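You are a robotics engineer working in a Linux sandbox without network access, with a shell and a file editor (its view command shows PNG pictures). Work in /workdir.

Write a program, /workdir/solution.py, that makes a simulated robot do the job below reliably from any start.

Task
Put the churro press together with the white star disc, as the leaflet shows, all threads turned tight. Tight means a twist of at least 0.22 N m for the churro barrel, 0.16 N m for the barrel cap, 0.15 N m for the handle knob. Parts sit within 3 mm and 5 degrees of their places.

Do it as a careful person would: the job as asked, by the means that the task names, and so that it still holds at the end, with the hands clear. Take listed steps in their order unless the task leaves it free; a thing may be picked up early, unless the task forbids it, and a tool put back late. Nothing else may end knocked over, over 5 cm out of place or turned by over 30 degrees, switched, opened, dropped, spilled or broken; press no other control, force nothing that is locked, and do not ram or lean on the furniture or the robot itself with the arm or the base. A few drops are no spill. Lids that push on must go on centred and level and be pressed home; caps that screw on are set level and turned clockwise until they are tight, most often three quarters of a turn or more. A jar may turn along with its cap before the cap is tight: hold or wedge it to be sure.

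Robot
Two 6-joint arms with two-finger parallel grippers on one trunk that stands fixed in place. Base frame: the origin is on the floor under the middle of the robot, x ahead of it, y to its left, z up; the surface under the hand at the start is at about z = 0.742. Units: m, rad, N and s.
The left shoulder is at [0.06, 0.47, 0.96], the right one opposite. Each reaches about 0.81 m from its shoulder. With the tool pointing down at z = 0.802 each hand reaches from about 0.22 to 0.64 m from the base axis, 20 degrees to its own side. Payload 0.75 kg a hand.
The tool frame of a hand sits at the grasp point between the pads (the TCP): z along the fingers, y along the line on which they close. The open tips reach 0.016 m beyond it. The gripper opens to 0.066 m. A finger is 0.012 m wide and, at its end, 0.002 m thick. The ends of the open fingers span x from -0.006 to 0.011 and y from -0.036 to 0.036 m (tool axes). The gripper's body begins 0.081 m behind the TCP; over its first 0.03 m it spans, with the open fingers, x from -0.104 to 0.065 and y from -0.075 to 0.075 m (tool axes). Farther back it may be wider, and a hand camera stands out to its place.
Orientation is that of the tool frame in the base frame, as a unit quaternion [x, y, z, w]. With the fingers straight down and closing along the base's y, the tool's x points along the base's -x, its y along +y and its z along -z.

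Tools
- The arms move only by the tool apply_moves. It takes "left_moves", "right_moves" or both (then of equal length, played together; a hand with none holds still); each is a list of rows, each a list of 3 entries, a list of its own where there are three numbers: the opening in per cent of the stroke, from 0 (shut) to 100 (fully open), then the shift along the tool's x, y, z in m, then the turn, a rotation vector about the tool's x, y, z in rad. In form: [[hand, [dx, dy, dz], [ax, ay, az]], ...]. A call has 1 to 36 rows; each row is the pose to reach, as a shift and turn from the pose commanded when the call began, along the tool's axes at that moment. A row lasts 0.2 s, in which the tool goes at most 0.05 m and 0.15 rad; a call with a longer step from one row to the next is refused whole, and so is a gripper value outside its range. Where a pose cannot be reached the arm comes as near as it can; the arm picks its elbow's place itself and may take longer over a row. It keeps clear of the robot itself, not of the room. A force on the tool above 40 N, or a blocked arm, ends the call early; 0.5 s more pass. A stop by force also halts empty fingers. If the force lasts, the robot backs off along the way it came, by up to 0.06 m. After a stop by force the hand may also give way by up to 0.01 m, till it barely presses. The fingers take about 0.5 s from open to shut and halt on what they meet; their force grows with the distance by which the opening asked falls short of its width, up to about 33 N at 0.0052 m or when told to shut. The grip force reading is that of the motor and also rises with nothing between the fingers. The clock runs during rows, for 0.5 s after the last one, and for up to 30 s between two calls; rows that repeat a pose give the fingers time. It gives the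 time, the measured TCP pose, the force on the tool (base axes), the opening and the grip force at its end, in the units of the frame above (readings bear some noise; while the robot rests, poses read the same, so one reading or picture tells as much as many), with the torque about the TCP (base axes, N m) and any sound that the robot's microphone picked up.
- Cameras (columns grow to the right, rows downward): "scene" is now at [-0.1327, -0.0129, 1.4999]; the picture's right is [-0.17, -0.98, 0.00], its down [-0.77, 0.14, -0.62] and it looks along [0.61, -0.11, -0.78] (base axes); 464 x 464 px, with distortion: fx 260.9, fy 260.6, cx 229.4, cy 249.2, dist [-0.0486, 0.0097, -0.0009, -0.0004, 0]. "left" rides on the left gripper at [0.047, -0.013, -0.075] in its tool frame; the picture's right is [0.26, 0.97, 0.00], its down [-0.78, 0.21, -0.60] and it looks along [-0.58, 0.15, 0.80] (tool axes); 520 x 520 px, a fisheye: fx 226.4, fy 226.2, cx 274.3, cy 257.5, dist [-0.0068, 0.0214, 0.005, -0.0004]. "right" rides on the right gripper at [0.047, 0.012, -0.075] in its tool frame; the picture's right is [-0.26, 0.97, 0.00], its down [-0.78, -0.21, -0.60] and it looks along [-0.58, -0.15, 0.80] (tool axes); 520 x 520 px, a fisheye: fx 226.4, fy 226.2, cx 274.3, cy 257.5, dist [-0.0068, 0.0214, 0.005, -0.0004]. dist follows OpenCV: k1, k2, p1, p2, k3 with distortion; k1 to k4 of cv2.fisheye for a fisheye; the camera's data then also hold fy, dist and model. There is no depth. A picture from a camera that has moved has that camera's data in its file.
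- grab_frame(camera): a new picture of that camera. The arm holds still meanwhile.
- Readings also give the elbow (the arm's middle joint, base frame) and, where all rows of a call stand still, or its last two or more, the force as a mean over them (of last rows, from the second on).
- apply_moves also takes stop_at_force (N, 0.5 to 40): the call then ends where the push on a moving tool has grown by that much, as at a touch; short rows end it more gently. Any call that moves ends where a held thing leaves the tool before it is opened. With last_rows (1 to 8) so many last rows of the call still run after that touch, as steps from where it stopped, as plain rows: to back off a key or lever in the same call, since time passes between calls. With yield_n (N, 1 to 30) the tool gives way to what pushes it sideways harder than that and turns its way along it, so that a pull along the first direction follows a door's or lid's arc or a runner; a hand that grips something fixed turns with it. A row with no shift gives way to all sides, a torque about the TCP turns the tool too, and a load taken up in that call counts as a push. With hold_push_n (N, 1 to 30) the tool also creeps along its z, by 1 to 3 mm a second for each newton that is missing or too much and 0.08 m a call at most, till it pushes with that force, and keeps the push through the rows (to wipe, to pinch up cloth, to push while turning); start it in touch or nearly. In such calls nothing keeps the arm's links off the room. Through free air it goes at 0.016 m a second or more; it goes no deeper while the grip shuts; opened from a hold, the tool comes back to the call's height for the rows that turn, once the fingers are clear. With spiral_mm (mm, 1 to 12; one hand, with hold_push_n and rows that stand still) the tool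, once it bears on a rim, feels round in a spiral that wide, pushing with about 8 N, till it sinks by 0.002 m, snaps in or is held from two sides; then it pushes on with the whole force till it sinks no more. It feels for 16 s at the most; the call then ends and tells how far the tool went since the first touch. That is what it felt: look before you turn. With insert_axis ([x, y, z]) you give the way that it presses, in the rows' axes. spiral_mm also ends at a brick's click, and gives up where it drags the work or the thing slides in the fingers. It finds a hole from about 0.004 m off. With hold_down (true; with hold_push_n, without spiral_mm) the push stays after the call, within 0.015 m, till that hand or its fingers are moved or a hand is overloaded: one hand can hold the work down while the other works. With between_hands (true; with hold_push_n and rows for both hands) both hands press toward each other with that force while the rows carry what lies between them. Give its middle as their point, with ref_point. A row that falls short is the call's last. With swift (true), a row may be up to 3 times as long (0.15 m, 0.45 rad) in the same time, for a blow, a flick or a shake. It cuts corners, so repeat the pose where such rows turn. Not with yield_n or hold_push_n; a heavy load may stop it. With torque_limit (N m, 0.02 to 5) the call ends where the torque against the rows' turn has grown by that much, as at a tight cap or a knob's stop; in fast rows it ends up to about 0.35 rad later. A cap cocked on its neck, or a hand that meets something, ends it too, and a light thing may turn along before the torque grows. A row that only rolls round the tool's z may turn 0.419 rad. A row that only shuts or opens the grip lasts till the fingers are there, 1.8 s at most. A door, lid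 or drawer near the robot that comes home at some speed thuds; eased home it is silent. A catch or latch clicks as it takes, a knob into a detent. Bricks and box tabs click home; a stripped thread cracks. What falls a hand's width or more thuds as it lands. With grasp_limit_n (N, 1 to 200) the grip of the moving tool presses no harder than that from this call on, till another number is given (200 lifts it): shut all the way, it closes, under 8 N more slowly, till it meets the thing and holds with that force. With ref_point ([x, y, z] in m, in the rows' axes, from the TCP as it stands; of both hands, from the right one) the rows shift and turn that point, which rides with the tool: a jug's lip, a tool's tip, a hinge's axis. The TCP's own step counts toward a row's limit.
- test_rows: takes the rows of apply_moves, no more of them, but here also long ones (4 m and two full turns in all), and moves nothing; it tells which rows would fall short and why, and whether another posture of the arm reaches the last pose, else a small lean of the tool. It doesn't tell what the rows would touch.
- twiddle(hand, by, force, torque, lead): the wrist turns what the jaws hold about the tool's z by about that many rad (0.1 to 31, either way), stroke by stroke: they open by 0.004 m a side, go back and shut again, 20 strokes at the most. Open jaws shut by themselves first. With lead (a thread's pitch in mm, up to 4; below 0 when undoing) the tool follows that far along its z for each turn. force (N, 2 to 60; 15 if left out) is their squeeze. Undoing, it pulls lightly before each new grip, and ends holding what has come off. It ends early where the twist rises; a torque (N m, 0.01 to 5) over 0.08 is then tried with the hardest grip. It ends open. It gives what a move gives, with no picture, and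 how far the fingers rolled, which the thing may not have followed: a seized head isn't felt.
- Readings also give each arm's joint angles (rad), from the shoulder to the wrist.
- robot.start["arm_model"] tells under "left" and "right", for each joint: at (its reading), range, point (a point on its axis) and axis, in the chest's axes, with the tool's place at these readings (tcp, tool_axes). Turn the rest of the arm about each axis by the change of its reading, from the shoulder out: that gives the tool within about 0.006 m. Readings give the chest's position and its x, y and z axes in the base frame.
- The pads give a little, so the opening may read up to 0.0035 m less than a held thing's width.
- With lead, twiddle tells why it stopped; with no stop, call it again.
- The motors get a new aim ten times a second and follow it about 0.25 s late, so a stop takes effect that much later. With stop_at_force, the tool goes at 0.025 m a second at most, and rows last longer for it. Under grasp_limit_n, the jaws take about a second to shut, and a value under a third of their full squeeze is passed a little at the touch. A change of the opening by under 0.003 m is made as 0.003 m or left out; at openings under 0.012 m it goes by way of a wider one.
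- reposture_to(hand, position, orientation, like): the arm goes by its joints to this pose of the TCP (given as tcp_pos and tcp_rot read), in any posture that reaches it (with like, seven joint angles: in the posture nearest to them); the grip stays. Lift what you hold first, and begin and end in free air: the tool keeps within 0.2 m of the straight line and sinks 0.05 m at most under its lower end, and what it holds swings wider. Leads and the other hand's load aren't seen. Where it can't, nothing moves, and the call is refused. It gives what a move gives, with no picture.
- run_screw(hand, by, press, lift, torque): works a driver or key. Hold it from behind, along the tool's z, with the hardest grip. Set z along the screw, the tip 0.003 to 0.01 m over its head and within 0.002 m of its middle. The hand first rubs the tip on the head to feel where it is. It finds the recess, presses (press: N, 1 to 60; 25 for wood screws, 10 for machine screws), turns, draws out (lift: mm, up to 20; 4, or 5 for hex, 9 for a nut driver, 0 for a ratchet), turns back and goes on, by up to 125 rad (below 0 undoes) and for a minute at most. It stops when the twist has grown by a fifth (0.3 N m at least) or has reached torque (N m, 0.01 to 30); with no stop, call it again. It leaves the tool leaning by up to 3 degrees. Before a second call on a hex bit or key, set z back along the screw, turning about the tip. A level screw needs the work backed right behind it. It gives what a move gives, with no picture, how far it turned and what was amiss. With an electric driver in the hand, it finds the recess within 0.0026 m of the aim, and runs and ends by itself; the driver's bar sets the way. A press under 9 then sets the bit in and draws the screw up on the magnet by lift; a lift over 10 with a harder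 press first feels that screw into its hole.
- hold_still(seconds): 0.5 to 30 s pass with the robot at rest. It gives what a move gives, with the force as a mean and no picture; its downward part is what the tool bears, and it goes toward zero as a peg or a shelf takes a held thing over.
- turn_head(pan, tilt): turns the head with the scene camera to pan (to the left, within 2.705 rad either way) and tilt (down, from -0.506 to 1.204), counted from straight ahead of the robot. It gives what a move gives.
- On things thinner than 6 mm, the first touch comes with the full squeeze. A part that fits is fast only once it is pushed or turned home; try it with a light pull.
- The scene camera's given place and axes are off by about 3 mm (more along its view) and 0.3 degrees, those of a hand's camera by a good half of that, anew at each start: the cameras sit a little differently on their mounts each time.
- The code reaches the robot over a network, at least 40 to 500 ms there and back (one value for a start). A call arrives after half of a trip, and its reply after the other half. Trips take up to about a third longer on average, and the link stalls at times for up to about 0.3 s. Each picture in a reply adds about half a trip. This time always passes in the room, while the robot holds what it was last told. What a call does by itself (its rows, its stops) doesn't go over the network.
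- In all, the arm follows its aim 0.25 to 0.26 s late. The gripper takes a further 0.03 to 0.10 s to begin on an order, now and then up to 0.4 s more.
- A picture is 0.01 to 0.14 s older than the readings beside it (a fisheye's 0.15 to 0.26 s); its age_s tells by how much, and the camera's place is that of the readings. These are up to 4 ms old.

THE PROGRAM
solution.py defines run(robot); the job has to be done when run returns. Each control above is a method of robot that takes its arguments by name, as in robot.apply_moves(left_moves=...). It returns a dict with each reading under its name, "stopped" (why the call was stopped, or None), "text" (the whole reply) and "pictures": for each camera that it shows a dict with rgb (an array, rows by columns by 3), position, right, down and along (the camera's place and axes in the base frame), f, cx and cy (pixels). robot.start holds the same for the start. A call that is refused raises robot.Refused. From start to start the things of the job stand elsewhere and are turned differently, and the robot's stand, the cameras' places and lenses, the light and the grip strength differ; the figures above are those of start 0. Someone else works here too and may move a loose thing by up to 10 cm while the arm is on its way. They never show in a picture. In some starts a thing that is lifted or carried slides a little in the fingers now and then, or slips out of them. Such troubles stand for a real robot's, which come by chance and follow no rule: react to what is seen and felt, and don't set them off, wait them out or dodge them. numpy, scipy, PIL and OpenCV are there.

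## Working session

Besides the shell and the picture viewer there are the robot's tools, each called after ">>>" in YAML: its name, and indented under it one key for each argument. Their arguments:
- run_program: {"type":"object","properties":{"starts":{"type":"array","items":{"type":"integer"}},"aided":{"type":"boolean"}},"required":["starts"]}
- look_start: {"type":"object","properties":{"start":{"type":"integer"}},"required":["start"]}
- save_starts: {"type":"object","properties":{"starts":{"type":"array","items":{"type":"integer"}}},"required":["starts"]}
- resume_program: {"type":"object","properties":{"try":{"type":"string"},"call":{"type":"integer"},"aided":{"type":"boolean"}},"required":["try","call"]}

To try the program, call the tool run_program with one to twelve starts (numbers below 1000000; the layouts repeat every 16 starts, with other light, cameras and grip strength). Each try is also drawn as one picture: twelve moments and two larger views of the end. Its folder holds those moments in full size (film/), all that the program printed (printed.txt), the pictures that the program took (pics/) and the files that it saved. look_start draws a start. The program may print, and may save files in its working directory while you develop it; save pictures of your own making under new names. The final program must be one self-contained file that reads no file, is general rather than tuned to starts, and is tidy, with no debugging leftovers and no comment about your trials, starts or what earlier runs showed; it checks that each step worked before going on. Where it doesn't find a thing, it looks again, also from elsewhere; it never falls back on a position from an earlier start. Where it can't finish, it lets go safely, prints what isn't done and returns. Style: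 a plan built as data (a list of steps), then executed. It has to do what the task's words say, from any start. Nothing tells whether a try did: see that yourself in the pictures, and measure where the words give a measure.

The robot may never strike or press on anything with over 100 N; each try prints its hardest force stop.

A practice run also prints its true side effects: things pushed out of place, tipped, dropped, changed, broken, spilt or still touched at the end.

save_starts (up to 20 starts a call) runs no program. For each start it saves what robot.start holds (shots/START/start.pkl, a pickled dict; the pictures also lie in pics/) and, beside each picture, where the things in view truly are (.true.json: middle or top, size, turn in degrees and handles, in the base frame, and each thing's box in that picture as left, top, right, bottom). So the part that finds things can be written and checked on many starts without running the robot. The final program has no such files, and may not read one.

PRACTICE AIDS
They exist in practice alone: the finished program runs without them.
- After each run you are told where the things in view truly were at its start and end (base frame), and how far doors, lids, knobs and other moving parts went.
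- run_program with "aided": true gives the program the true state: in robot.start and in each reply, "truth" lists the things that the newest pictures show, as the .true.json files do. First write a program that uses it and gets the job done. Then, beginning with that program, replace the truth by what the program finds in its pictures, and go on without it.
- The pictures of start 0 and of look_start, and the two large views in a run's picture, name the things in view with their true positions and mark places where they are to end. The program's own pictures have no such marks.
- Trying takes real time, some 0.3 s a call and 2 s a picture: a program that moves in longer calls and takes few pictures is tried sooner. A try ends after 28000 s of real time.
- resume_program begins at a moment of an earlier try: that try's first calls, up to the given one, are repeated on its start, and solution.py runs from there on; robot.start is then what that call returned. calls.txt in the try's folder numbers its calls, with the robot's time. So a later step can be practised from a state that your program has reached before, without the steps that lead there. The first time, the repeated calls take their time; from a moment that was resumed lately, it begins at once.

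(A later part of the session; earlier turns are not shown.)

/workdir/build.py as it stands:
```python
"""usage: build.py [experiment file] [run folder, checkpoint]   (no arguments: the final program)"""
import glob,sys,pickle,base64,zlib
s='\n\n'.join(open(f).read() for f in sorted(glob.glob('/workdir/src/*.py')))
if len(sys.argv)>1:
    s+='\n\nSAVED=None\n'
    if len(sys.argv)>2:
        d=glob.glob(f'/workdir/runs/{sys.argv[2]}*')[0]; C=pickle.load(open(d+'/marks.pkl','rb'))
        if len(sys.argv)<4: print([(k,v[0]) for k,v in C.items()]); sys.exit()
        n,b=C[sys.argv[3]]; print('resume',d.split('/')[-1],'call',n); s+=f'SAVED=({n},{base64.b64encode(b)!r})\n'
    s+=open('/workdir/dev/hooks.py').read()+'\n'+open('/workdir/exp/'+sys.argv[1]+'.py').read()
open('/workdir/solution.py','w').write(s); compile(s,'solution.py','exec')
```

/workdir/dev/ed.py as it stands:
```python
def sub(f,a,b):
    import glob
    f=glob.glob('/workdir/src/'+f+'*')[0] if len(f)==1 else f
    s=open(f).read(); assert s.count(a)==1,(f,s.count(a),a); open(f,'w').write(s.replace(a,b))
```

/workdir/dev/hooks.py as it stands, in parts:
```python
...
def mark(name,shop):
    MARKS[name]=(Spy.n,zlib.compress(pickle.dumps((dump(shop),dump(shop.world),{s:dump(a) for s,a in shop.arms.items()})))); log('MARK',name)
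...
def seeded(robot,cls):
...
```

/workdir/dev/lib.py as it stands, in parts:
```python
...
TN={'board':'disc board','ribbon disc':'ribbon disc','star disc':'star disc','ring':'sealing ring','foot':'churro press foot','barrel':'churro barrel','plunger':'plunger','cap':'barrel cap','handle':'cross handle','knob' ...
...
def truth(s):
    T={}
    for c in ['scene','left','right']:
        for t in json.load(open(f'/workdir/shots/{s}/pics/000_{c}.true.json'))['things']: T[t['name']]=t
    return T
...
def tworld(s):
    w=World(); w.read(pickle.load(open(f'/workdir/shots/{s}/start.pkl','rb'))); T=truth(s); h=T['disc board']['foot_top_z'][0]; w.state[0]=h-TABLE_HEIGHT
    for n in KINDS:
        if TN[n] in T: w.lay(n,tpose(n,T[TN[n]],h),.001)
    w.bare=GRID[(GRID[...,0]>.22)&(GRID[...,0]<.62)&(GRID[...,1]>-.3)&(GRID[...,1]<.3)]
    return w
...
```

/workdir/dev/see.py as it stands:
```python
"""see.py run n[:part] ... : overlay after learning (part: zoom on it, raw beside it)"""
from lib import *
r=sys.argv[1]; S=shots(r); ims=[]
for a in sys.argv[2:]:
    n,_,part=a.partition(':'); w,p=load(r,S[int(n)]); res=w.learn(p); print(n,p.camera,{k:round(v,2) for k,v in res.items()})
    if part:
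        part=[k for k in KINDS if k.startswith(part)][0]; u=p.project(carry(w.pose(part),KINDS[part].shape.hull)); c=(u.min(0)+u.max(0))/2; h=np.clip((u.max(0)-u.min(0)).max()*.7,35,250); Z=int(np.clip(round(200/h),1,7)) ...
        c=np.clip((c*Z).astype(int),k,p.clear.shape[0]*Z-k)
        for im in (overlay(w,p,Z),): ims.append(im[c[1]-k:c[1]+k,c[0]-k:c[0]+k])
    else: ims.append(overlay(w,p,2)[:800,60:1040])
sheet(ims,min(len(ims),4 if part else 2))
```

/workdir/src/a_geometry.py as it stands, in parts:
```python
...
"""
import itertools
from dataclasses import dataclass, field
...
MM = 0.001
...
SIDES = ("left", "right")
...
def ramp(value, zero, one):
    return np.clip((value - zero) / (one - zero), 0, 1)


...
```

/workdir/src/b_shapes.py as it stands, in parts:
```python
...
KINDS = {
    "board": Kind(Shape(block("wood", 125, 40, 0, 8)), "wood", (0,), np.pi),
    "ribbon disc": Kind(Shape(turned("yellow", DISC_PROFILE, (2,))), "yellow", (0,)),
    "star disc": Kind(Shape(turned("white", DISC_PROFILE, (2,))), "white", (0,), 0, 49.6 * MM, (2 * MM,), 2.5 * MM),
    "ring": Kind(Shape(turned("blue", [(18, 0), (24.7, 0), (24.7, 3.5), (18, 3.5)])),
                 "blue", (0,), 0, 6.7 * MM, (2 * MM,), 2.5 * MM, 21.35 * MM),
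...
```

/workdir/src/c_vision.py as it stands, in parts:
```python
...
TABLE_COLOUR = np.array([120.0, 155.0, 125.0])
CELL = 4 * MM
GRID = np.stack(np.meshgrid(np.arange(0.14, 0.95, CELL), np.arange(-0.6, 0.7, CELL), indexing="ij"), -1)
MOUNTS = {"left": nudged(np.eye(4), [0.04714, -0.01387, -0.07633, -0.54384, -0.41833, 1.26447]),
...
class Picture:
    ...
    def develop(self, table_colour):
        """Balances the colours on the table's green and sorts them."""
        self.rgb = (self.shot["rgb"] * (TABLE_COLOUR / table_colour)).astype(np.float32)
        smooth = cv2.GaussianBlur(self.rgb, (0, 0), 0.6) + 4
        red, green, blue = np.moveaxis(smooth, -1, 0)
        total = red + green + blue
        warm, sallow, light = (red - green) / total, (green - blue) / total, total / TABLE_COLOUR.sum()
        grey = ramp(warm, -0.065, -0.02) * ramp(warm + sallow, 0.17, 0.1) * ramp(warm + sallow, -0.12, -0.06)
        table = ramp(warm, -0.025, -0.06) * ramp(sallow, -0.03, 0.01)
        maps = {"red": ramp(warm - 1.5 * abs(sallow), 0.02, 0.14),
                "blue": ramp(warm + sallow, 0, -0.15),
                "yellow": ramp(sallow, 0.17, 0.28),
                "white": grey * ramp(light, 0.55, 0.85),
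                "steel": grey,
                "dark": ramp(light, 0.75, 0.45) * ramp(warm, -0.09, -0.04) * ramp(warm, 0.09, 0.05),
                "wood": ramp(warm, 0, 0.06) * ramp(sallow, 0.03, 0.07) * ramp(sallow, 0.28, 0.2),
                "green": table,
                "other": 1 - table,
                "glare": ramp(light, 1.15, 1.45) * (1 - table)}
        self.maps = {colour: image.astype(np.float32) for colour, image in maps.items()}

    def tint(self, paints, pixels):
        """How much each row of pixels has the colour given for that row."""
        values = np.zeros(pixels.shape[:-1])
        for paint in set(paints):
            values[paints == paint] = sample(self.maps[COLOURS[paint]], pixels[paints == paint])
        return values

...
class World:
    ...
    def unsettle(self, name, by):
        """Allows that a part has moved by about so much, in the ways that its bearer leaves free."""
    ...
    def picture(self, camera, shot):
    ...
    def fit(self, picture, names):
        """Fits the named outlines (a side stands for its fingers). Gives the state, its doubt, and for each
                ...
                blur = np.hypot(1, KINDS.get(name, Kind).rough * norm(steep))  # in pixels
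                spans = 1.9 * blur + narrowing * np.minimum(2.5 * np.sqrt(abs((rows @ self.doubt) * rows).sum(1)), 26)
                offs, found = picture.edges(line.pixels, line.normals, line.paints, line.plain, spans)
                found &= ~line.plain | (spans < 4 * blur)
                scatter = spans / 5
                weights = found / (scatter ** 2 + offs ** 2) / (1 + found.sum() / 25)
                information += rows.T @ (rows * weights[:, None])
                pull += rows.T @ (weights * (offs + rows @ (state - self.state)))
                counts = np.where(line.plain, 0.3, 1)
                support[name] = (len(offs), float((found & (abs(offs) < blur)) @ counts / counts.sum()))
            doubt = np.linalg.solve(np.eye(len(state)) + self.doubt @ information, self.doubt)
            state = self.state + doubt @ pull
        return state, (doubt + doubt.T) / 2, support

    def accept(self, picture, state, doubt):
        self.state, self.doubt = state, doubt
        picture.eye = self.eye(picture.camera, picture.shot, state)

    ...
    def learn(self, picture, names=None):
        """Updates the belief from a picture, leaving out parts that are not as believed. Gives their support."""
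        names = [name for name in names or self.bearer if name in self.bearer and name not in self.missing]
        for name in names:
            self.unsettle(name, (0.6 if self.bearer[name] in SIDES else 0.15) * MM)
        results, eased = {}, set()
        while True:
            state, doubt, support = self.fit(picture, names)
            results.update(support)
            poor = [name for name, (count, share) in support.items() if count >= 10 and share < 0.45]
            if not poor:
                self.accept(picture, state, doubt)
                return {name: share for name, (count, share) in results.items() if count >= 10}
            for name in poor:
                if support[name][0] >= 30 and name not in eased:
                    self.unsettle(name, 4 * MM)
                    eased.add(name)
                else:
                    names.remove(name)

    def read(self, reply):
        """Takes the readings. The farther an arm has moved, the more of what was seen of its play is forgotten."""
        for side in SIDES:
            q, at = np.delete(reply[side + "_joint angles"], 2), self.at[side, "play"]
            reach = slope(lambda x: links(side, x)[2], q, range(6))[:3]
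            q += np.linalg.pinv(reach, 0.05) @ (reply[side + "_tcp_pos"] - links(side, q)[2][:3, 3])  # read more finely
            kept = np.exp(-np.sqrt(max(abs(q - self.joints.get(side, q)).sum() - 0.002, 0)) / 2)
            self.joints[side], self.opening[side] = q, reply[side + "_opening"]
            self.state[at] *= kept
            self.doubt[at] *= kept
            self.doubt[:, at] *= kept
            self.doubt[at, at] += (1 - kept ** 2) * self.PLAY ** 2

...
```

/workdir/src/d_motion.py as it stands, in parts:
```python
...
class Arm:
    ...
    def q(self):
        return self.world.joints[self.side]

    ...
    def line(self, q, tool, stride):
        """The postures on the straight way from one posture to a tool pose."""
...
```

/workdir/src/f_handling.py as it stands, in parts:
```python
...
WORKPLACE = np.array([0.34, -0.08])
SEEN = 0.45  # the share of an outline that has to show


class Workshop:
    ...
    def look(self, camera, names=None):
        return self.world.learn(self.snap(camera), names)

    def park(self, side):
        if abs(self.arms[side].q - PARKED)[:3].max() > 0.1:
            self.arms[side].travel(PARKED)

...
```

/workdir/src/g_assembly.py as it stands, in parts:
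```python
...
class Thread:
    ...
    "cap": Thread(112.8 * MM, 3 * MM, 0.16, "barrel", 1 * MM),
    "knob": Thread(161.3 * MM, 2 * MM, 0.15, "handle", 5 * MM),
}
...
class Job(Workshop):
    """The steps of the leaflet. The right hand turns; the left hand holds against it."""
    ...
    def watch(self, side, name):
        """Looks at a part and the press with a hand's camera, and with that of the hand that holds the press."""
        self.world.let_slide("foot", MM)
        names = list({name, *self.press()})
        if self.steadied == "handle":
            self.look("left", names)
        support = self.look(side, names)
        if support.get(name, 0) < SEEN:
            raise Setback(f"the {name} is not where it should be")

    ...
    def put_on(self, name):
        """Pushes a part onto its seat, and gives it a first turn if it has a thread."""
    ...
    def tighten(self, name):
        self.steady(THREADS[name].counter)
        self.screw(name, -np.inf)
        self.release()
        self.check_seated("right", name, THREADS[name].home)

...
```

View /workdir/dev/v.png

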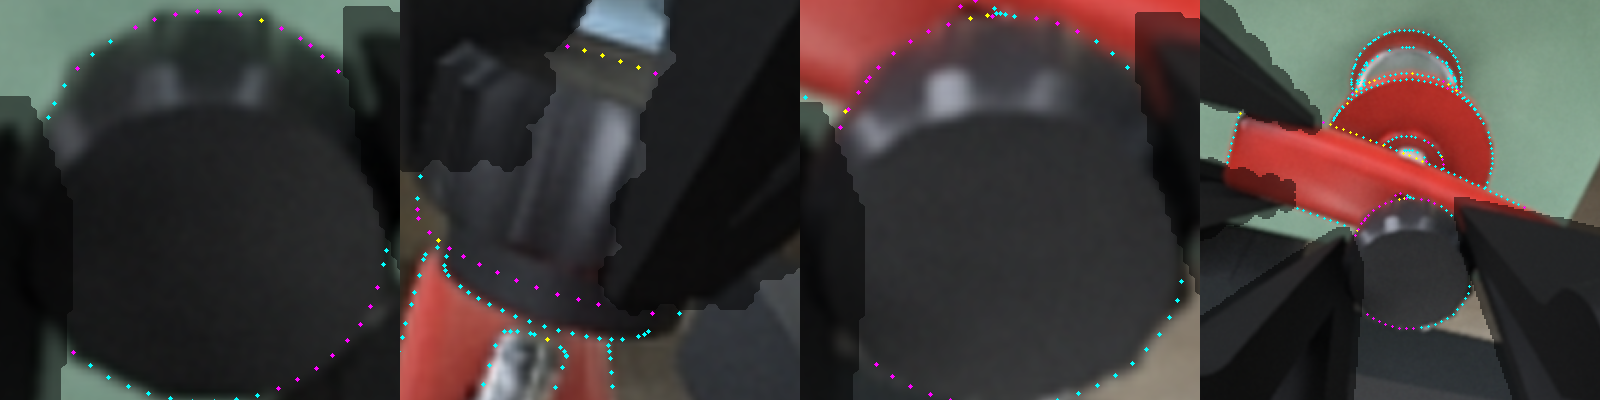

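```bash
cd /workdir/dev && python - <<'E'
from ed import sub
sub('c','''                "dark": ramp(light, 0.75, 0.45) * ramp(warm, -0.09, -0.04) * ramp(warm, 0.09, 0.05),
''','''                "dark": np.maximum(ramp(light, 0.75, 0.45) * ramp(abs(warm - 0.003), 0.09, 0.045),
                                   ramp(light, 0.5, 0.38) * ramp(abs(red - green), 40, 25)),
''')
sub('c','''                counts = np.where(line.plain, 0.3, 1)
''','''                flanks = line.pixels[:, None] + np.array([[-2.5], [2.5]]) * (blur[:, None] * line.normals)[:, None]
                counts = np.where(line.plain | (picture.tint(line.paints, flanks).min(1) > 0.6), 0.3, 1)
''')
s=open('../src/c_vision.py').read()
a=s.index("        results, eased = {}, set()"); b=s.index("    def read(self, reply)")
s=s[:a]+'''        state, doubt, support = self.fit(picture, names)
        unsure = [name for name, (count, share) in support.items() if count >= 25 and share < 0.7]
        if unsure:
            trial = copy.copy(self)
            trial.doubt = self.doubt.copy()
            for name in unsure:
                trial.unsettle(name, 4 * MM)
            freer = trial.fit(picture, names)[2]
            moved = [name for name in unsure if freer[name][1] > max(support[name][1] + 0.15, SEEN)]
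            for name in moved:
                self.unsettle(name, 4 * MM)
            if moved:
                state, doubt, support = self.fit(picture, names)
        good = [name for name, (count, share) in support.items() if count >= 10 and share >= SEEN]
        shares = {name: share for name, (count, share) in support.items() if count >= 10}
        if len(good) < len(shares):
            state, doubt, _ = self.fit(picture, good)
        self.accept(picture, state, doubt)
        return shares

'''+s[b:]
s=s.replace("CELL = 4 * MM\n","SEEN = 0.42  # the share of an outline that has to lie on edges\nCELL = 4 * MM\n")
open('../src/c_vision.py','w').write(s)
sub('f',"SEEN = 0.45  # the share of an outline that has to show\n","")
sub('a',"import itertools","import copy\nimport itertools")
sub('g','''        if self.steadied == "handle":
            self.look("left", names)
        support = self.look(side, names)
        if support.get(name, 0) < SEEN:''','''        cameras = ["left"] * (self.steadied == "handle") + [side]
        if max([self.look(camera, names).get(name, 0) for camera in cameras]) < SEEN:''')
E
python see.py 029 486:knob 506:knob 507:knob;python see.py 027 455:hand 457:hand 459:hand 467:hand 477:hand; cd ..; cat > exp/c.py <<'E'
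def main(robot):
    s=seeded(robot,Job); w=s.world; a=s.arms['right']; b=s.arms['left']; s.fitted=set(); s.steadied=None
    g=Job.stroke
    def st(s,n,last):
        mark('knob down',s)
        q0=a.q.copy()
        for k in range(10):
            g(s,n,min(a.q[5]+.81,last)) 
            if a.q[5]>last-.8: break
    Job.stroke=st
    s.put_on('knob'); mark('knob on',s)
E
python build.py c 029 "over knob"
```

```text
486 right {'foot': 0.63, 'barrel': 0.91, 'knob': 0.69}
506 left {'foot': 0.76, 'barrel': 0.91, 'plunger': 0.87, 'cap': 0.98, 'handle': 0.93, 'knob': 0.78}
507 right {'foot': 0.97, 'barrel': 1.0, 'cap': 0.93, 'handle': 0.94, 'knob': 0.44}
455 right {'board': 0.96, 'ribbon disc': 0.88, 'handle': 0.86}
457 right {'board': 0.89, 'ribbon disc': 0.62, 'foot': 0.79, 'cap': 0.91, 'handle': 0.66, 'knob': 0.5}
459 right {'board': 1.0, 'ribbon disc': 0.63, 'foot': 0.86, 'cap': 0.91, 'handle': 0.71, 'knob': 0.61}
467 right {'board': 1.0, 'ribbon disc': 0.6, 'foot': 0.85, 'barrel': 1.0, 'cap': 0.92, 'handle': 0.74, 'knob': 0.54}
477 right {'board': 0.98, 'ribbon disc': 0.65, 'foot': 0.75, 'barrel': 1.0, 'plunger': 0.72, 'cap': 0.87, 'handle': 0.8, 'knob': 0.52}
resume 029_start8 call 487
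```

>>> resume_program:
  try: "029_start8"
  call: 487
  aided: true

```text
start 8: the program ran to its end; ended at 1035 s after 56 calls; force stops 0; side effects: churro handle is still touched; picture: runs/030_start8/film.png
truly, at the start (base frame, m): churro press foot middle [0.35, -0.151, 0.751], turned 35.0 degrees; star disc middle [0.409, 0.214, 0.754], turned 100.0 degrees; sealing ring middle [0.325, 0.199, 0.753], turned 100.0 degrees; plunger middle [0.412, 0.092, 0.82], turned 81.0 degrees; cross handle middle [0.517, -0.086, 0.741], turned 161.0 degrees; churro barrel middle [0.504, 0.07, 0.76], turned -19.0 degrees; barrel cap middle [0.299, 0.08, 0.743], turned 175.0 degrees; handle knob middle [0.245, -0.155, 0.743], turned 70.0 degrees; disc board middle [0.409, 0.214, 0.742], turned -80.0 degrees; ribbon disc middle [0.492, 0.23, 0.754], turned 100.0 degrees; clamp bar middle [0.483, 0.329, 0.74], turned -90.0 degrees; leaflet middle [0.731, 0.068, 0.866], turned -75.0 degrees; hoof yoke middle [0.493, 0.404, 0.769], turned -90.0 degrees
truly, at the end (base frame, m): churro press foot middle [0.337, -0.145, 0.751], turned 139.0 degrees; plunger middle [0.337, -0.146, 0.848], turned 83.0 degrees; cross handle middle [0.337, -0.146, 0.919], turned -96.0 degrees; churro barrel middle [0.337, -0.145, 0.821], turned -120.0 degrees; barrel cap middle [0.337, -0.145, 0.883], turned 149.0 degrees; handle knob middle [0.337, -0.146, 0.941], turned -141.0 degrees; disc board middle [0.409, 0.215, 0.742], turned -80.0 degrees; leaflet middle [0.731, 0.068, 0.866], turned -75.0 degrees
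```

```bash
cd /workdir && X='boar|ribb|foot|barr' W=260 ./lg | tail -70
```

```text
487 restored 0.0007544133568946898
488 STEADY handle
492 see l h735.2 plun:0.67[-2 -4 0] hand:0.82[-2 -4 -0] cap:0.94[-3 -4 2]
494 see l h735.2 plun:0.76[-2 -4 0] hand:0.86[-2 -4 -0] cap:0.94[-3 -4 2]
496 roll -2.8 2.7999999999999803 0.021094414501007748 0.03248322695174748
498 see l h735.2 plun:0.70[-2 -4 0] hand:0.93[-3 -4 -0] cap:1.00[-3 -4 2] knob:0.46[-4 -4 1] 
499 see r h735.2 hand:0.86[-4 -5 -1] cap:0.92[-3 -4 2] knob:0.49[-4 -5 1] 
499 LINE_UP knob plunger
501 see l h735.1 plun:0.95[-2 -4 0] hand:0.93[-3 -5 -1] cap:1.00[-3 -4 2] knob:0.56[-3 -4 1] 
502 see r h735.1 hand:0.83[-4 -5 -1] cap:0.91[-3 -4 2] knob:0.41[-4 -4 1] 
515 see l h735.1 plun:0.79[-2 -4 0] hand:0.94[-2 -5 -1] cap:0.99[-3 -4 2] knob:0.70[-3 -3 1] 
516 see r h735.1 hand:0.75[-3 -5 -1] cap:0.90[-3 -4 2] knob:0.33[-3 -3 1] 
519 see l h735.1 plun:0.84[-2 -4 0] hand:0.95[-2 -5 -1] cap:1.00[-3 -4 2] knob:0.55[-2 -4 1] 
520 see r h735.1 hand:0.77[-3 -5 -1] cap:0.89[-3 -4 2] knob:0.38[-2 -4 1] 
523 see l h735.1 plun:0.87[-2 -4 0] hand:0.94[-3 -5 -1] cap:0.99[-3 -4 2] knob:0.60[-2 -3 1] 
524 see r h735.1 hand:0.78[-2 -4 -1] cap:0.87[-3 -4 2] knob:0.35[-2 -3 1] 
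524 = [ 0.17 -0.2 0.12 -0.52 0.21 0.18] knob [0.338, -0.147, 0.948] yaw 136.0 tilt 3 plunger [0.339, -0.147, 0.848] yaw 85.0 tilt 0
527 short 0.2780986150363596 F [ 0.98 2.01 14.77 -0.24 -0.12 0.03]  lag [ 0. -24. -16. 1. -1. 0.] knob [0.339, -0.146, 0.942] yaw 136.0 tilt 1
527 MARK knob down
528 > apply_moves stopped in row 11 (right hand): the torque grew by the amount asked; the commanded pose is now the measured one
530 twist F [ 0.8 0.6 2.5 -0.05 0.11 0.02]  lag [ 1. 0. -1. -2. 0. -7.] knob [0.338, -0.146, 0.941] yaw 100.0 tilt 1 handle [0.338, -0.146, 0.919] yaw -96.0 tilt 1
531 twist F [-0.2 -0.3 1.1 0.04 -0.12 0.04]  lag [ 1. 0. -0. -2. -0. -8.] knob [0.338, -0.146, 0.941] yaw 97.0 tilt 1 handle [0.338, -0.146, 0.919] yaw -96.0 tilt 1
532 twist F [-1.5 -1. -1. 0.11 -0.16 0.02]  lag [ 1. 0. -0. -2. -0. -11.] knob [0.338, -0.146, 0.941] yaw 94.0 tilt 1 handle [0.338, -0.146, 0.919] yaw -96.0 tilt 1
533 twist F [ 1.2 1.7 1. -0.03 0.13 0.01]  lag [ 2. 0. -1. -2. 0. -5.] knob [0.338, -0.146, 0.941] yaw 91.0 tilt 1 handle [0.338, -0.146, 0.919] yaw -96.0 tilt 1
534 twist F [ 0.1 0.9 -0.2 0.08 -0.12 0.06]  lag [ 2. 0. -0. -2. -0. -11.] knob [0.338, -0.146, 0.941] yaw 89.0 tilt 1 handle [0.338, -0.146, 0.919] yaw -96.0 tilt 1
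535 run F [-1. -2.2 11.2 -0.04 0.17 0.06]  lag [ 1. -16. -13. -0. 7. -2.] knob [0.338, -0.145, 0.941] yaw 42.0 tilt 0 foot [0.336, -0.145, 0.751] yaw 139.0 tilt 0
536 run F [-0.4 0.1 12.2 -0.06 0.29 0.05]  lag [ -0. -17. -12. 3. 3. -4.] knob [0.338, -0.145, 0.941] yaw -4.0 tilt 0 foot [0.337, -0.145, 0.751] yaw 139.0 tilt 0
537 run F [-2.6 -2.1 10. 0.22 0.11 -0.01]  lag [ 2. -19. -11. 1. -0. -9.] knob [0.338, -0.145, 0.941] yaw -50.0 tilt 0 foot [0.337, -0.145, 0.751] yaw 139.0 tilt 0
538 run F [-1.8 -1.6 7.9 -0.02 -0.06 0.04]  lag [ 1. -22. -6. 3. -8. -10.] knob [0.337, -0.146, 0.941] yaw -95.0 tilt 0 foot [0.337, -0.145, 0.751] yaw 139.0 tilt 0
539 run F [ 0.3 0.2 8.7 0.14 -0.11 -0.01]  lag [ 2. -24. -2. -0. -10. -8.] knob [0.336, -0.146, 0.941] yaw -141.0 tilt 0 foot [0.337, -0.145, 0.751] yaw 139.0 tilt 0
541 CHECK_SEATED right knob
542 see l h735.1 hand:0.91[-2 -4 -1] cap:0.97[-2 -5 2] knob:0.31[-2 -3 0] 
543 see r h735.1 hand:0.81[-2 -4 -0] cap:0.79[-2 -5 2] knob:0.66[-2 -4 1] 
543 = [0.42 0.11 0.9 ] knob [0.337, -0.146, 0.941] yaw -141.0 tilt 0 plunger [0.337, -0.146, 0.848] yaw 83.0 tilt 0
543 MARK knob on
543 cpu 7.4835193570000005
```

```bash
cd /workdir/dev && python - <<'E'
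from ed import sub
sub('g','Thread(161.3 * MM, 2 * MM','Thread(164 * MM, 1 * MM')
import json
from lib import *
T=truth(8)
for n in KINDS: print(n,T[TN[n]].get('size'),T[TN[n]].get('foot_top_z'))
E
python see.py 030 542:knob 542:hand 494:plun; cd ..; cat > exp/c.py <<'E'
def main(robot):
    s=seeded(robot,Job); w=s.world; a=s.arms['right']; b=s.arms['left']
    s.tighten('knob'); mark('knob tight',s)
    for x in SIDES: s.park(x)
E
python build.py c 030 "knob on"
```

```text
board [0.08, 0.25, 0.018] [0.733, 0.751]
ribbon disc [0.05, 0.05, 0.006] [0.751, 0.757]
star disc [0.05, 0.05, 0.006] [0.751, 0.757]
ring [0.05, 0.05, 0.004] [0.751, 0.755]
foot [0.071, 0.071, 0.036] [0.733, 0.769]
barrel [0.056, 0.056, 0.12] [0.73, 0.79]
plunger [0.043, 0.043, 0.173] [0.733, 0.906]
cap [0.058, 0.058, 0.02] [0.733, 0.753]
handle [0.1, 0.022, 0.014] [0.733, 0.748]
knob [0.028, 0.028, 0.019] [0.733, 0.752]
542 left {'foot': 0.78, 'barrel': 0.93, 'cap': 0.97, 'handle': 0.91, 'knob': 0.31}
542 left {'foot': 0.78, 'barrel': 0.93, 'cap': 0.97, 'handle': 0.91, 'knob': 0.31}
494 left {'foot': 0.78, 'barrel': 0.96, 'plunger': 0.71, 'cap': 0.94, 'handle': 0.86, 'knob': 0.61}
resume 030_start8 call 543
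```

>>> resume_program:
  try: "030_start8"
  call: 543
  aided: true

```text
start 8: the program ran to its end; ended at 1288 s after 109 calls; force stops 0; side effects: none; picture: runs/031_start8/film.png
truly, at the start (base frame, m): churro press foot middle [0.35, -0.151, 0.751], turned 35.0 degrees; star disc middle [0.409, 0.214, 0.754], turned 100.0 degrees; sealing ring middle [0.325, 0.199, 0.753], turned 100.0 degrees; plunger middle [0.412, 0.092, 0.82], turned 81.0 degrees; cross handle middle [0.517, -0.086, 0.741], turned 161.0 degrees; churro barrel middle [0.504, 0.07, 0.76], turned -19.0 degrees; barrel cap middle [0.299, 0.08, 0.743], turned 175.0 degrees; handle knob middle [0.245, -0.155, 0.743], turned 70.0 degrees; disc board middle [0.409, 0.214, 0.742], turned -80.0 degrees; ribbon disc middle [0.492, 0.23, 0.754], turned 100.0 degrees; clamp bar middle [0.483, 0.329, 0.74], turned -90.0 degrees; leaflet middle [0.731, 0.068, 0.866], turned -75.0 degrees; hoof yoke middle [0.493, 0.404, 0.769], turned -90.0 degrees
truly, at the end (base frame, m): churro press foot middle [0.338, -0.147, 0.751], turned 133.0 degrees; cross handle middle [0.338, -0.146, 0.919], turned -96.0 degrees; churro barrel middle [0.338, -0.147, 0.821], turned -126.0 degrees; barrel cap middle [0.338, -0.147, 0.883], turned 143.0 degrees; handle knob middle [0.339, -0.146, 0.935], turned 124.0 degrees; disc board middle [0.409, 0.215, 0.742], turned -80.0 degrees; ribbon disc middle [0.492, 0.23, 0.754], turned 100.0 degrees; leaflet middle [0.731, 0.068, 0.866], turned -75.0 degrees; clamp bar middle [0.483, 0.329, 0.74], turned -90.0 degrees
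ion.py", line 1383, in check_seated
    raise Setback(f"the {name} does not sit in its place")
<run_path>.Setback: the knob does not sit in its place
```

```bash
cd /workdir && X='boar|ribb|foot|barr' W=200 ./lg | tail -70
```

```text
567 run F [ 1.9 0.7 6.5 -0.04 -0.14 0.03]  lag [ -2. -17. -11. 2. -3. -16.] knob [0.339, -0.146, 0.939] yaw -60.0 tilt 0 foot [0.338, -0.146, 0.751] yaw 133.0 tilt 0
570 see l h735.1 knob:0.38[-3 -4 1] cap:0.98[-2 -4 2] hand:0.89[-3 -4 -1] 
571 see r h735.1 knob:0.59[-3 -4 1] cap:0.94[-2 -4 2] hand:0.85[-3 -5 -1] 
571 depth [ 0.18 0.19 168.5 ] knob [0.339, -0.146, 0.939] yaw -60.0 tilt 0 plunger [0.339, -0.146, 0.848] yaw 78.0 tilt 0
578 run F [-0.6 -0.9 8.3 0.1 -0.09 0.03]  lag [ 0. -16. -12. 2. 0. -7.] knob [0.339, -0.146, 0.938] yaw -18.0 tilt 0 foot [0.338, -0.146, 0.751] yaw 134.0 tilt 0
581 see l h735.1 knob:0.39[-2 -4 2] cap:0.98[-2 -4 2] hand:0.90[-3 -4 -1] 
582 see r h735.0 knob:0.72[-3 -4 2] cap:0.93[-2 -4 2] hand:0.90[-3 -4 -1] 
582 depth [ 0.15 0.06 168.23] knob [0.339, -0.146, 0.938] yaw -18.0 tilt 0 plunger [0.339, -0.146, 0.848] yaw 78.0 tilt 0
588 run F [ 2.8 3.4 12.1 -0.17 0.26 0.01]  lag [ 1. -16. -12. 1. 2. -9.] knob [0.338, -0.146, 0.937] yaw 23.0 tilt 0 foot [0.338, -0.146, 0.751] yaw 134.0 tilt 0
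591 see l h735.0 knob:0.40[-2 -4 2] cap:1.00[-2 -4 2] hand:0.89[-2 -4 -1] 
592 see r h735.0 knob:0.56[-2 -4 2] cap:0.92[-2 -4 2] hand:0.89[-2 -5 -1] 
592 depth [ 0.15 -0.01 167.48] knob [0.338, -0.146, 0.937] yaw 23.0 tilt 0 plunger [0.339, -0.146, 0.848] yaw 78.0 tilt 0
597 > apply_moves stopped in row 15 (right hand): the torque grew by the amount asked; the commanded pose is now the measured one
599 twist F [-0.7 -0.6 2.3 0.16 0.07 -0.01]  lag [ 1. 0. -0. -2. 1. -3.] knob [0.339, -0.146, 0.937] yaw -32.0 tilt 0 handle [0.339, -0.146, 0.919] yaw -96.0 tilt 1
600 twist F [ 0.4 -0.3 0.7 -0.1 -0.09 0.05]  lag [ 1. 1. -0. -2. 0. -11.] knob [0.339, -0.146, 0.937] yaw -35.0 tilt 0 handle [0.339, -0.146, 0.919] yaw -96.0 tilt 1
601 twist F [-0.2 0.1 0.4 0.01 0.15 0.02]  lag [ 1. 1. 0. -3. 0. -7.] knob [0.339, -0.146, 0.937] yaw -38.0 tilt 0 handle [0.339, -0.146, 0.919] yaw -96.0 tilt 1
602 twist F [ 2. 2. 1.8 -0.19 0.06 0.04]  lag [ 0. 1. -0. -2. 0. -14.] knob [0.339, -0.146, 0.937] yaw -40.0 tilt 0 handle [0.339, -0.146, 0.919] yaw -96.0 tilt 1
603 twist F [ 1.8 1.9 1.6 -0.22 -0.02 0.07]  lag [ -1. 1. 0. 1. 0. -13.] knob [0.339, -0.146, 0.937] yaw -43.0 tilt 0 handle [0.339, -0.146, 0.919] yaw -96.0 tilt 1
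604 > apply_moves stopped in row 6 (right hand): the torque grew by the amount asked; the commanded pose is now the measured one
606 twist F [-0.5 -0.3 1.9 0.02 0.16 0.04]  lag [ 2. 1. -1. -4. 1. -1.] knob [0.339, -0.146, 0.937] yaw -56.0 tilt 0 handle [0.339, -0.146, 0.919] yaw -96.0 tilt 1
607 twist F [ 1. 0.7 2.7 -0.2 -0.02 0.08]  lag [ -0. -0. -0. -0. 0. -10.] knob [0.339, -0.146, 0.937] yaw -58.0 tilt 0 handle [0.339, -0.146, 0.919] yaw -96.0 tilt 1
608 twist F [-3.7 -3.5 -0.6 0.14 -0.17 0.06]  lag [ 1. -0. -1. -0. 5. -7.] knob [0.338, -0.146, 0.937] yaw -61.0 tilt 0 handle [0.338, -0.146, 0.919] yaw -96.0 tilt 1
609 twist F [-0.2 -0.4 0.2 -0.16 0.19 0.06]  lag [ 2. 0. -2. -2. 5. -12.] knob [0.338, -0.146, 0.937] yaw -64.0 tilt 0 handle [0.338, -0.146, 0.919] yaw -96.0 tilt 1
610 twist F [ 1.5 0.1 -0.1 -0.24 0.2 0.02]  lag [ 1. -0. -1. -2. 3. -11.] knob [0.339, -0.146, 0.937] yaw -67.0 tilt 0 handle [0.339, -0.146, 0.919] yaw -96.0 tilt 1
611 > apply_moves stopped in row 3 (right hand): the torque grew by the amount asked; the commanded pose is now the measured one
613 twist F [ 1.8 0.5 1.4 -0.02 0.2 0.03]  lag [ 1. -0. 0. -2. 0. -5.] knob [0.339, -0.146, 0.937] yaw -70.0 tilt 0 handle [0.339, -0.146, 0.919] yaw -96.0 tilt 1
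614 twist F [-2.2 -1.5 0. 0.14 -0.21 0.05]  lag [ 1. -0. 0. -2. 0. -8.] knob [0.339, -0.146, 0.937] yaw -72.0 tilt 0 handle [0.339, -0.146, 0.919] yaw -96.0 tilt 1
615 twist F [-1.6 -2.4 0.4 0.09 -0.07 0.03]  lag [ 1. -0. 0. -2. 1. -6.] knob [0.338, -0.146, 0.937] yaw -75.0 tilt 0 handle [0.338, -0.146, 0.919] yaw -96.0 tilt 1
616 twist F [ 0.9 0.4 -0.3 -0.11 0.05 0.02]  lag [ 0. -0. 0. 0. 1. -8.] knob [0.338, -0.146, 0.937] yaw -78.0 tilt 0 handle [0.338, -0.146, 0.919] yaw -96.0 tilt 1
617 twist F [-0.2 -0.9 -0.1 0.06 0.16 0.02]  lag [ 2. -0. 0. -3. 1. -4.] knob [0.338, -0.146, 0.937] yaw -81.0 tilt 0 handle [0.338, -0.146, 0.919] yaw -96.0 tilt 1
619 run F [ 1.2 1.8 11.8 -0.14 0.37 0.04]  lag [ 1. -17. -9. 1. -2. -5.] knob [0.338, -0.146, 0.936] yaw 61.0 tilt 0 foot [0.338, -0.147, 0.751] yaw 133.0 tilt 0
622 see l h735.0 knob:0.40[-2 -4 3] cap:0.97[-2 -3 2] hand:0.95[-3 -5 -1] 
623 see r h735.0 knob:0.63[-2 -4 2] cap:0.91[-2 -3 2] hand:0.82[-3 -5 -1] 
623 depth [ 0.1 -0.02 166.46] knob [0.338, -0.146, 0.936] yaw 61.0 tilt 0 plunger [0.339, -0.146, 0.848] yaw 78.0 tilt 0
628 > apply_moves stopped in row 19 (right hand): the torque grew by the amount asked; the commanded pose is now the measured one
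630 twist F [0.4 0.8 2.6 0.05 0.13 0. ]  lag [ 1. -0. -0. -3. 0. -3.] knob [0.339, -0.146, 0.936] yaw -8.0 tilt 0 handle [0.339, -0.146, 0.919] yaw -96.0 tilt 1
631 twist F [-2.4 -2.5 -0.3 0.19 -0.17 0.05]  lag [ 1. -0. -0. -3. 0. -7.] knob [0.339, -0.146, 0.936] yaw -11.0 tilt 0 handle [0.339, -0.146, 0.919] yaw -96.0 tilt 1
632 twist F [ 1.8 2.8 -0.5 -0.04 0.12 0. ]  lag [ 1. -0. -0. -3. 0. -5.] knob [0.339, -0.146, 0.936] yaw -13.0 tilt 0 handle [0.339, -0.146, 0.919] yaw -96.0 tilt 1
633 twist F [-1.8 -2. 1.2 0.16 -0.15 0.04]  lag [ 1. -0. -0. -3. 0. -9.] knob [0.339, -0.146, 0.936] yaw -16.0 tilt 0 handle [0.339, -0.146, 0.919] yaw -96.0 tilt 1
634 twist F [ 1.2 1.1 -0.1 0. 0.14 0.01]  lag [ 1. -0. -0. -2. 0. -5.] knob [0.339, -0.146, 0.936] yaw -19.0 tilt 0 handle [0.339, -0.146, 0.919] yaw -96.0 tilt 1
636 > apply_moves stopped in row 14 (right hand): the torque grew by the amount asked; the commanded pose is now the measured one
638 twist F [-0.8 -1. 0.5 0.13 -0.15 0.25]  lag [ 0. -0. 0. 0. -0. -38.] knob [0.339, -0.146, 0.935] yaw 130.0 tilt 0 handle [0.339, -0.146, 0.919] yaw -96.0 tilt 0
639 twist F [ 1. -0.8 1.7 0.05 -0.04 0.3 ]  lag [ 1. -0. -0. -2. -0. -35.] knob [0.339, -0.146, 0.935] yaw 129.0 tilt 0 handle [0.339, -0.146, 0.919] yaw -96.0 tilt 0
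640 twist F [-2.1 -3.2 0.3 0.19 -0.25 0.33]  lag [ 1. -0. -0. -2. -0. -41.] knob [0.339, -0.146, 0.935] yaw 128.0 tilt 0 handle [0.339, -0.146, 0.919] yaw -96.0 tilt 0
641 twist F [-0.6 -2.4 0.3 0.17 -0.2 0.28]  lag [ 1. -0. -0. -2. 0. -41.] knob [0.339, -0.146, 0.935] yaw 126.0 tilt 0 handle [0.339, -0.146, 0.919] yaw -96.0 tilt 0
642 twist F [-0.2 -1.9 1.1 -0.2 -0.03 0.36]  lag [ 1. -0. -0. -2. 0. -47.] knob [0.339, -0.146, 0.935] yaw 125.0 tilt 0 handle [0.339, -0.146, 0.919] yaw -96.0 tilt 0
643 twist F [-1.2 -0.2 -0.2 -0.13 -0.02 0.37]  lag [ 1. -0. 0. -2. 0. -44.] knob [0.339, -0.146, 0.935] yaw 124.0 tilt 0 handle [0.339, -0.146, 0.919] yaw -96.0 tilt 0
646 see l h735.0 knob:0.38[-3 -4 2] cap:1.00[-2 -4 2] hand:0.95[-3 -5 -1] 
647 see r h735.0 knob:0.64[-3 -4 2] cap:0.94[-2 -3 2] hand:0.82[-3 -5 -1]
647 depth [ 0.12 -0.1 165.4 ] knob [0.339, -0.146, 0.935] yaw 124.0 tilt 0 plunger [0.339, -0.146, 0.848] yaw 78.0 tilt 0
651 CHECK_SEATED right knob
652 see r h735.0 knob:0.82[-3 -3 5] cap:0.92[-2 -3 2] hand:0.86[-2 -4 -1] 
652 Traceback (most recent call last):
 File "solution.py", line 1607, in run
 try: main(SPY)
 ~~~~^^^^^
 File "solution.py", line 1656, in main
 s.tighten('knob'); mark('knob tight',s)
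 ~~~~~~~~~^^^^^^^^
 File "solution.py", line 1540, in tighten
 self.check_seated("right", name, THREADS[name].home)
 ~~~~~~~~~~~~~~~~~^^^^^^^^^^^^^^^^^^^^^^^^^^^^^^^^^^^
 File "solution.py", line 1645, in h
 log(f.upper(),*[x for x in a if isinstance(x,(str,Hold))],*[x[:3,3] for x in a if f=='set_down' and isinstance(x,np.ndarray)]); r=g(s,*a,**k)
 ~^^^^^^^^^^
 File "solution.py", line 1383, in check_seated
 raise Setback(f"the {name} does not sit in its place")
<run_path>.Setback: the knob does not sit in its place

652 cpu 8.585132307999999
```

View /workdir/dev/v.png

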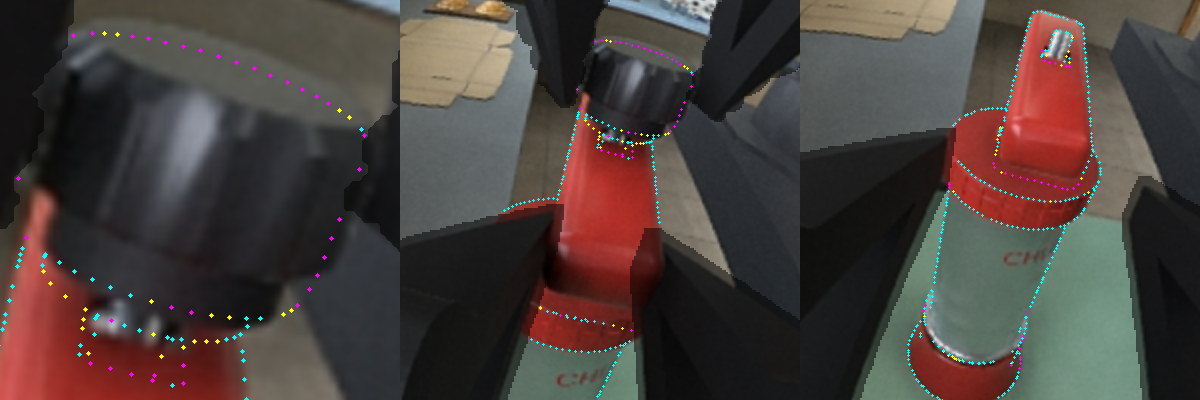

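View /workdir/runs/031_start8/film.png

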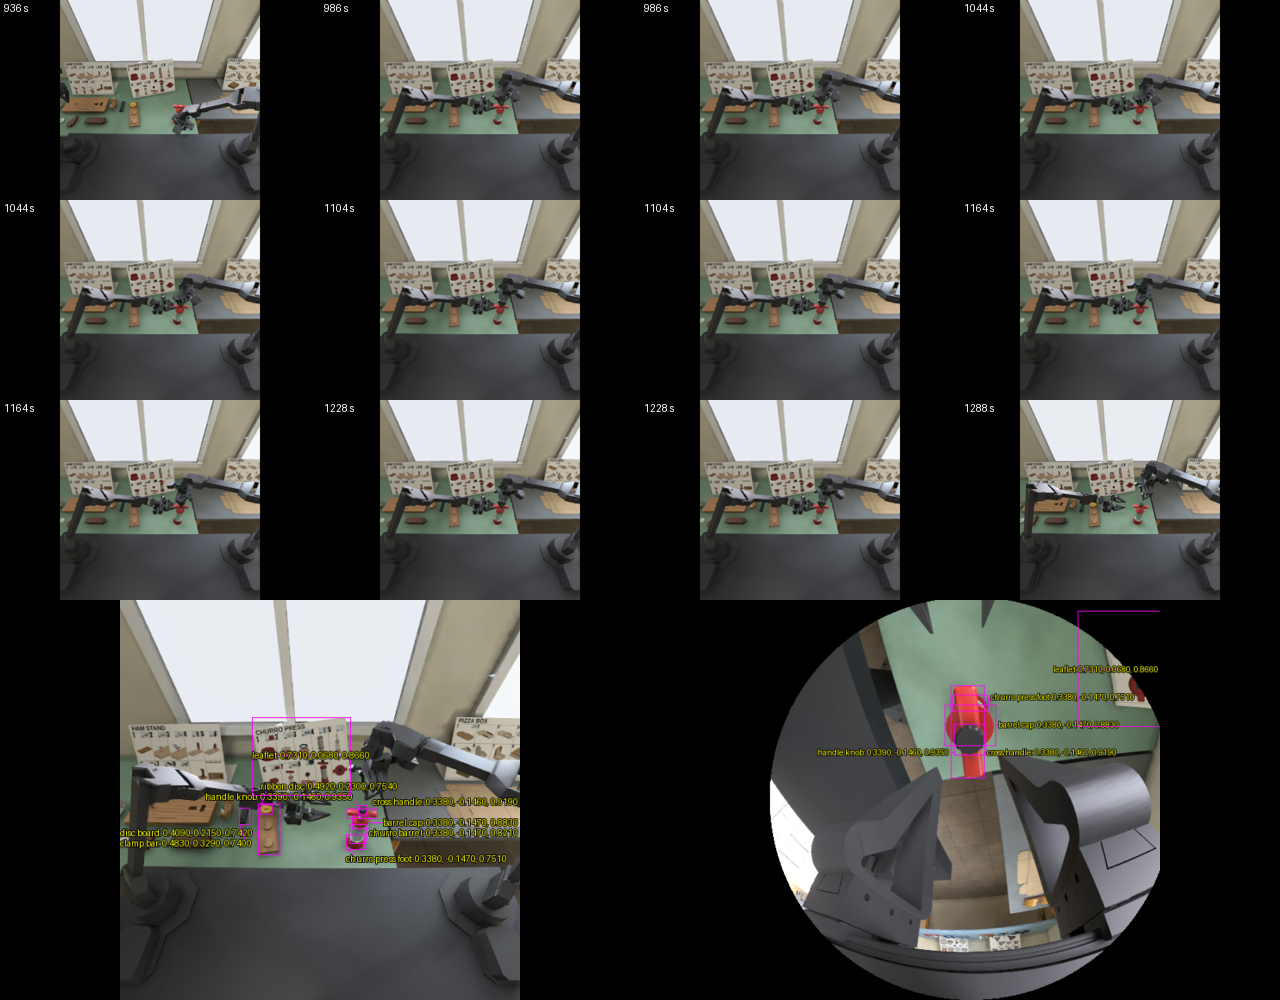

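```bash
cd /workdir/dev && python - <<'E'
from ed import sub
sub('g','''(("plunger", 172.7 * MM),), 147 * MM)''','''(("plunger", 172.7 * MM),), 149.7 * MM)''')
sub('g','''(("plunger", 172.7 * MM),), 171 * MM)''','''(("plunger", 172.7 * MM),), 170.6 * MM)''')
sub('b','SQUARE = (147 * MM, 161 * MM)','SQUARE = (149.7 * MM, 163.7 * MM)')
sub('b','(6.15, 147), (0, 147)','(6.15, 149.7), (0, 149.7)')
sub('b','[(0, 161), (3, 161),','[(0, 163.7), (3, 163.7),')
E
cd ..; cat > exp/s.py <<'E'
def main(robot):
    s=seeded(robot,Job)
E
python build.py s
```

```text
(no output)
```

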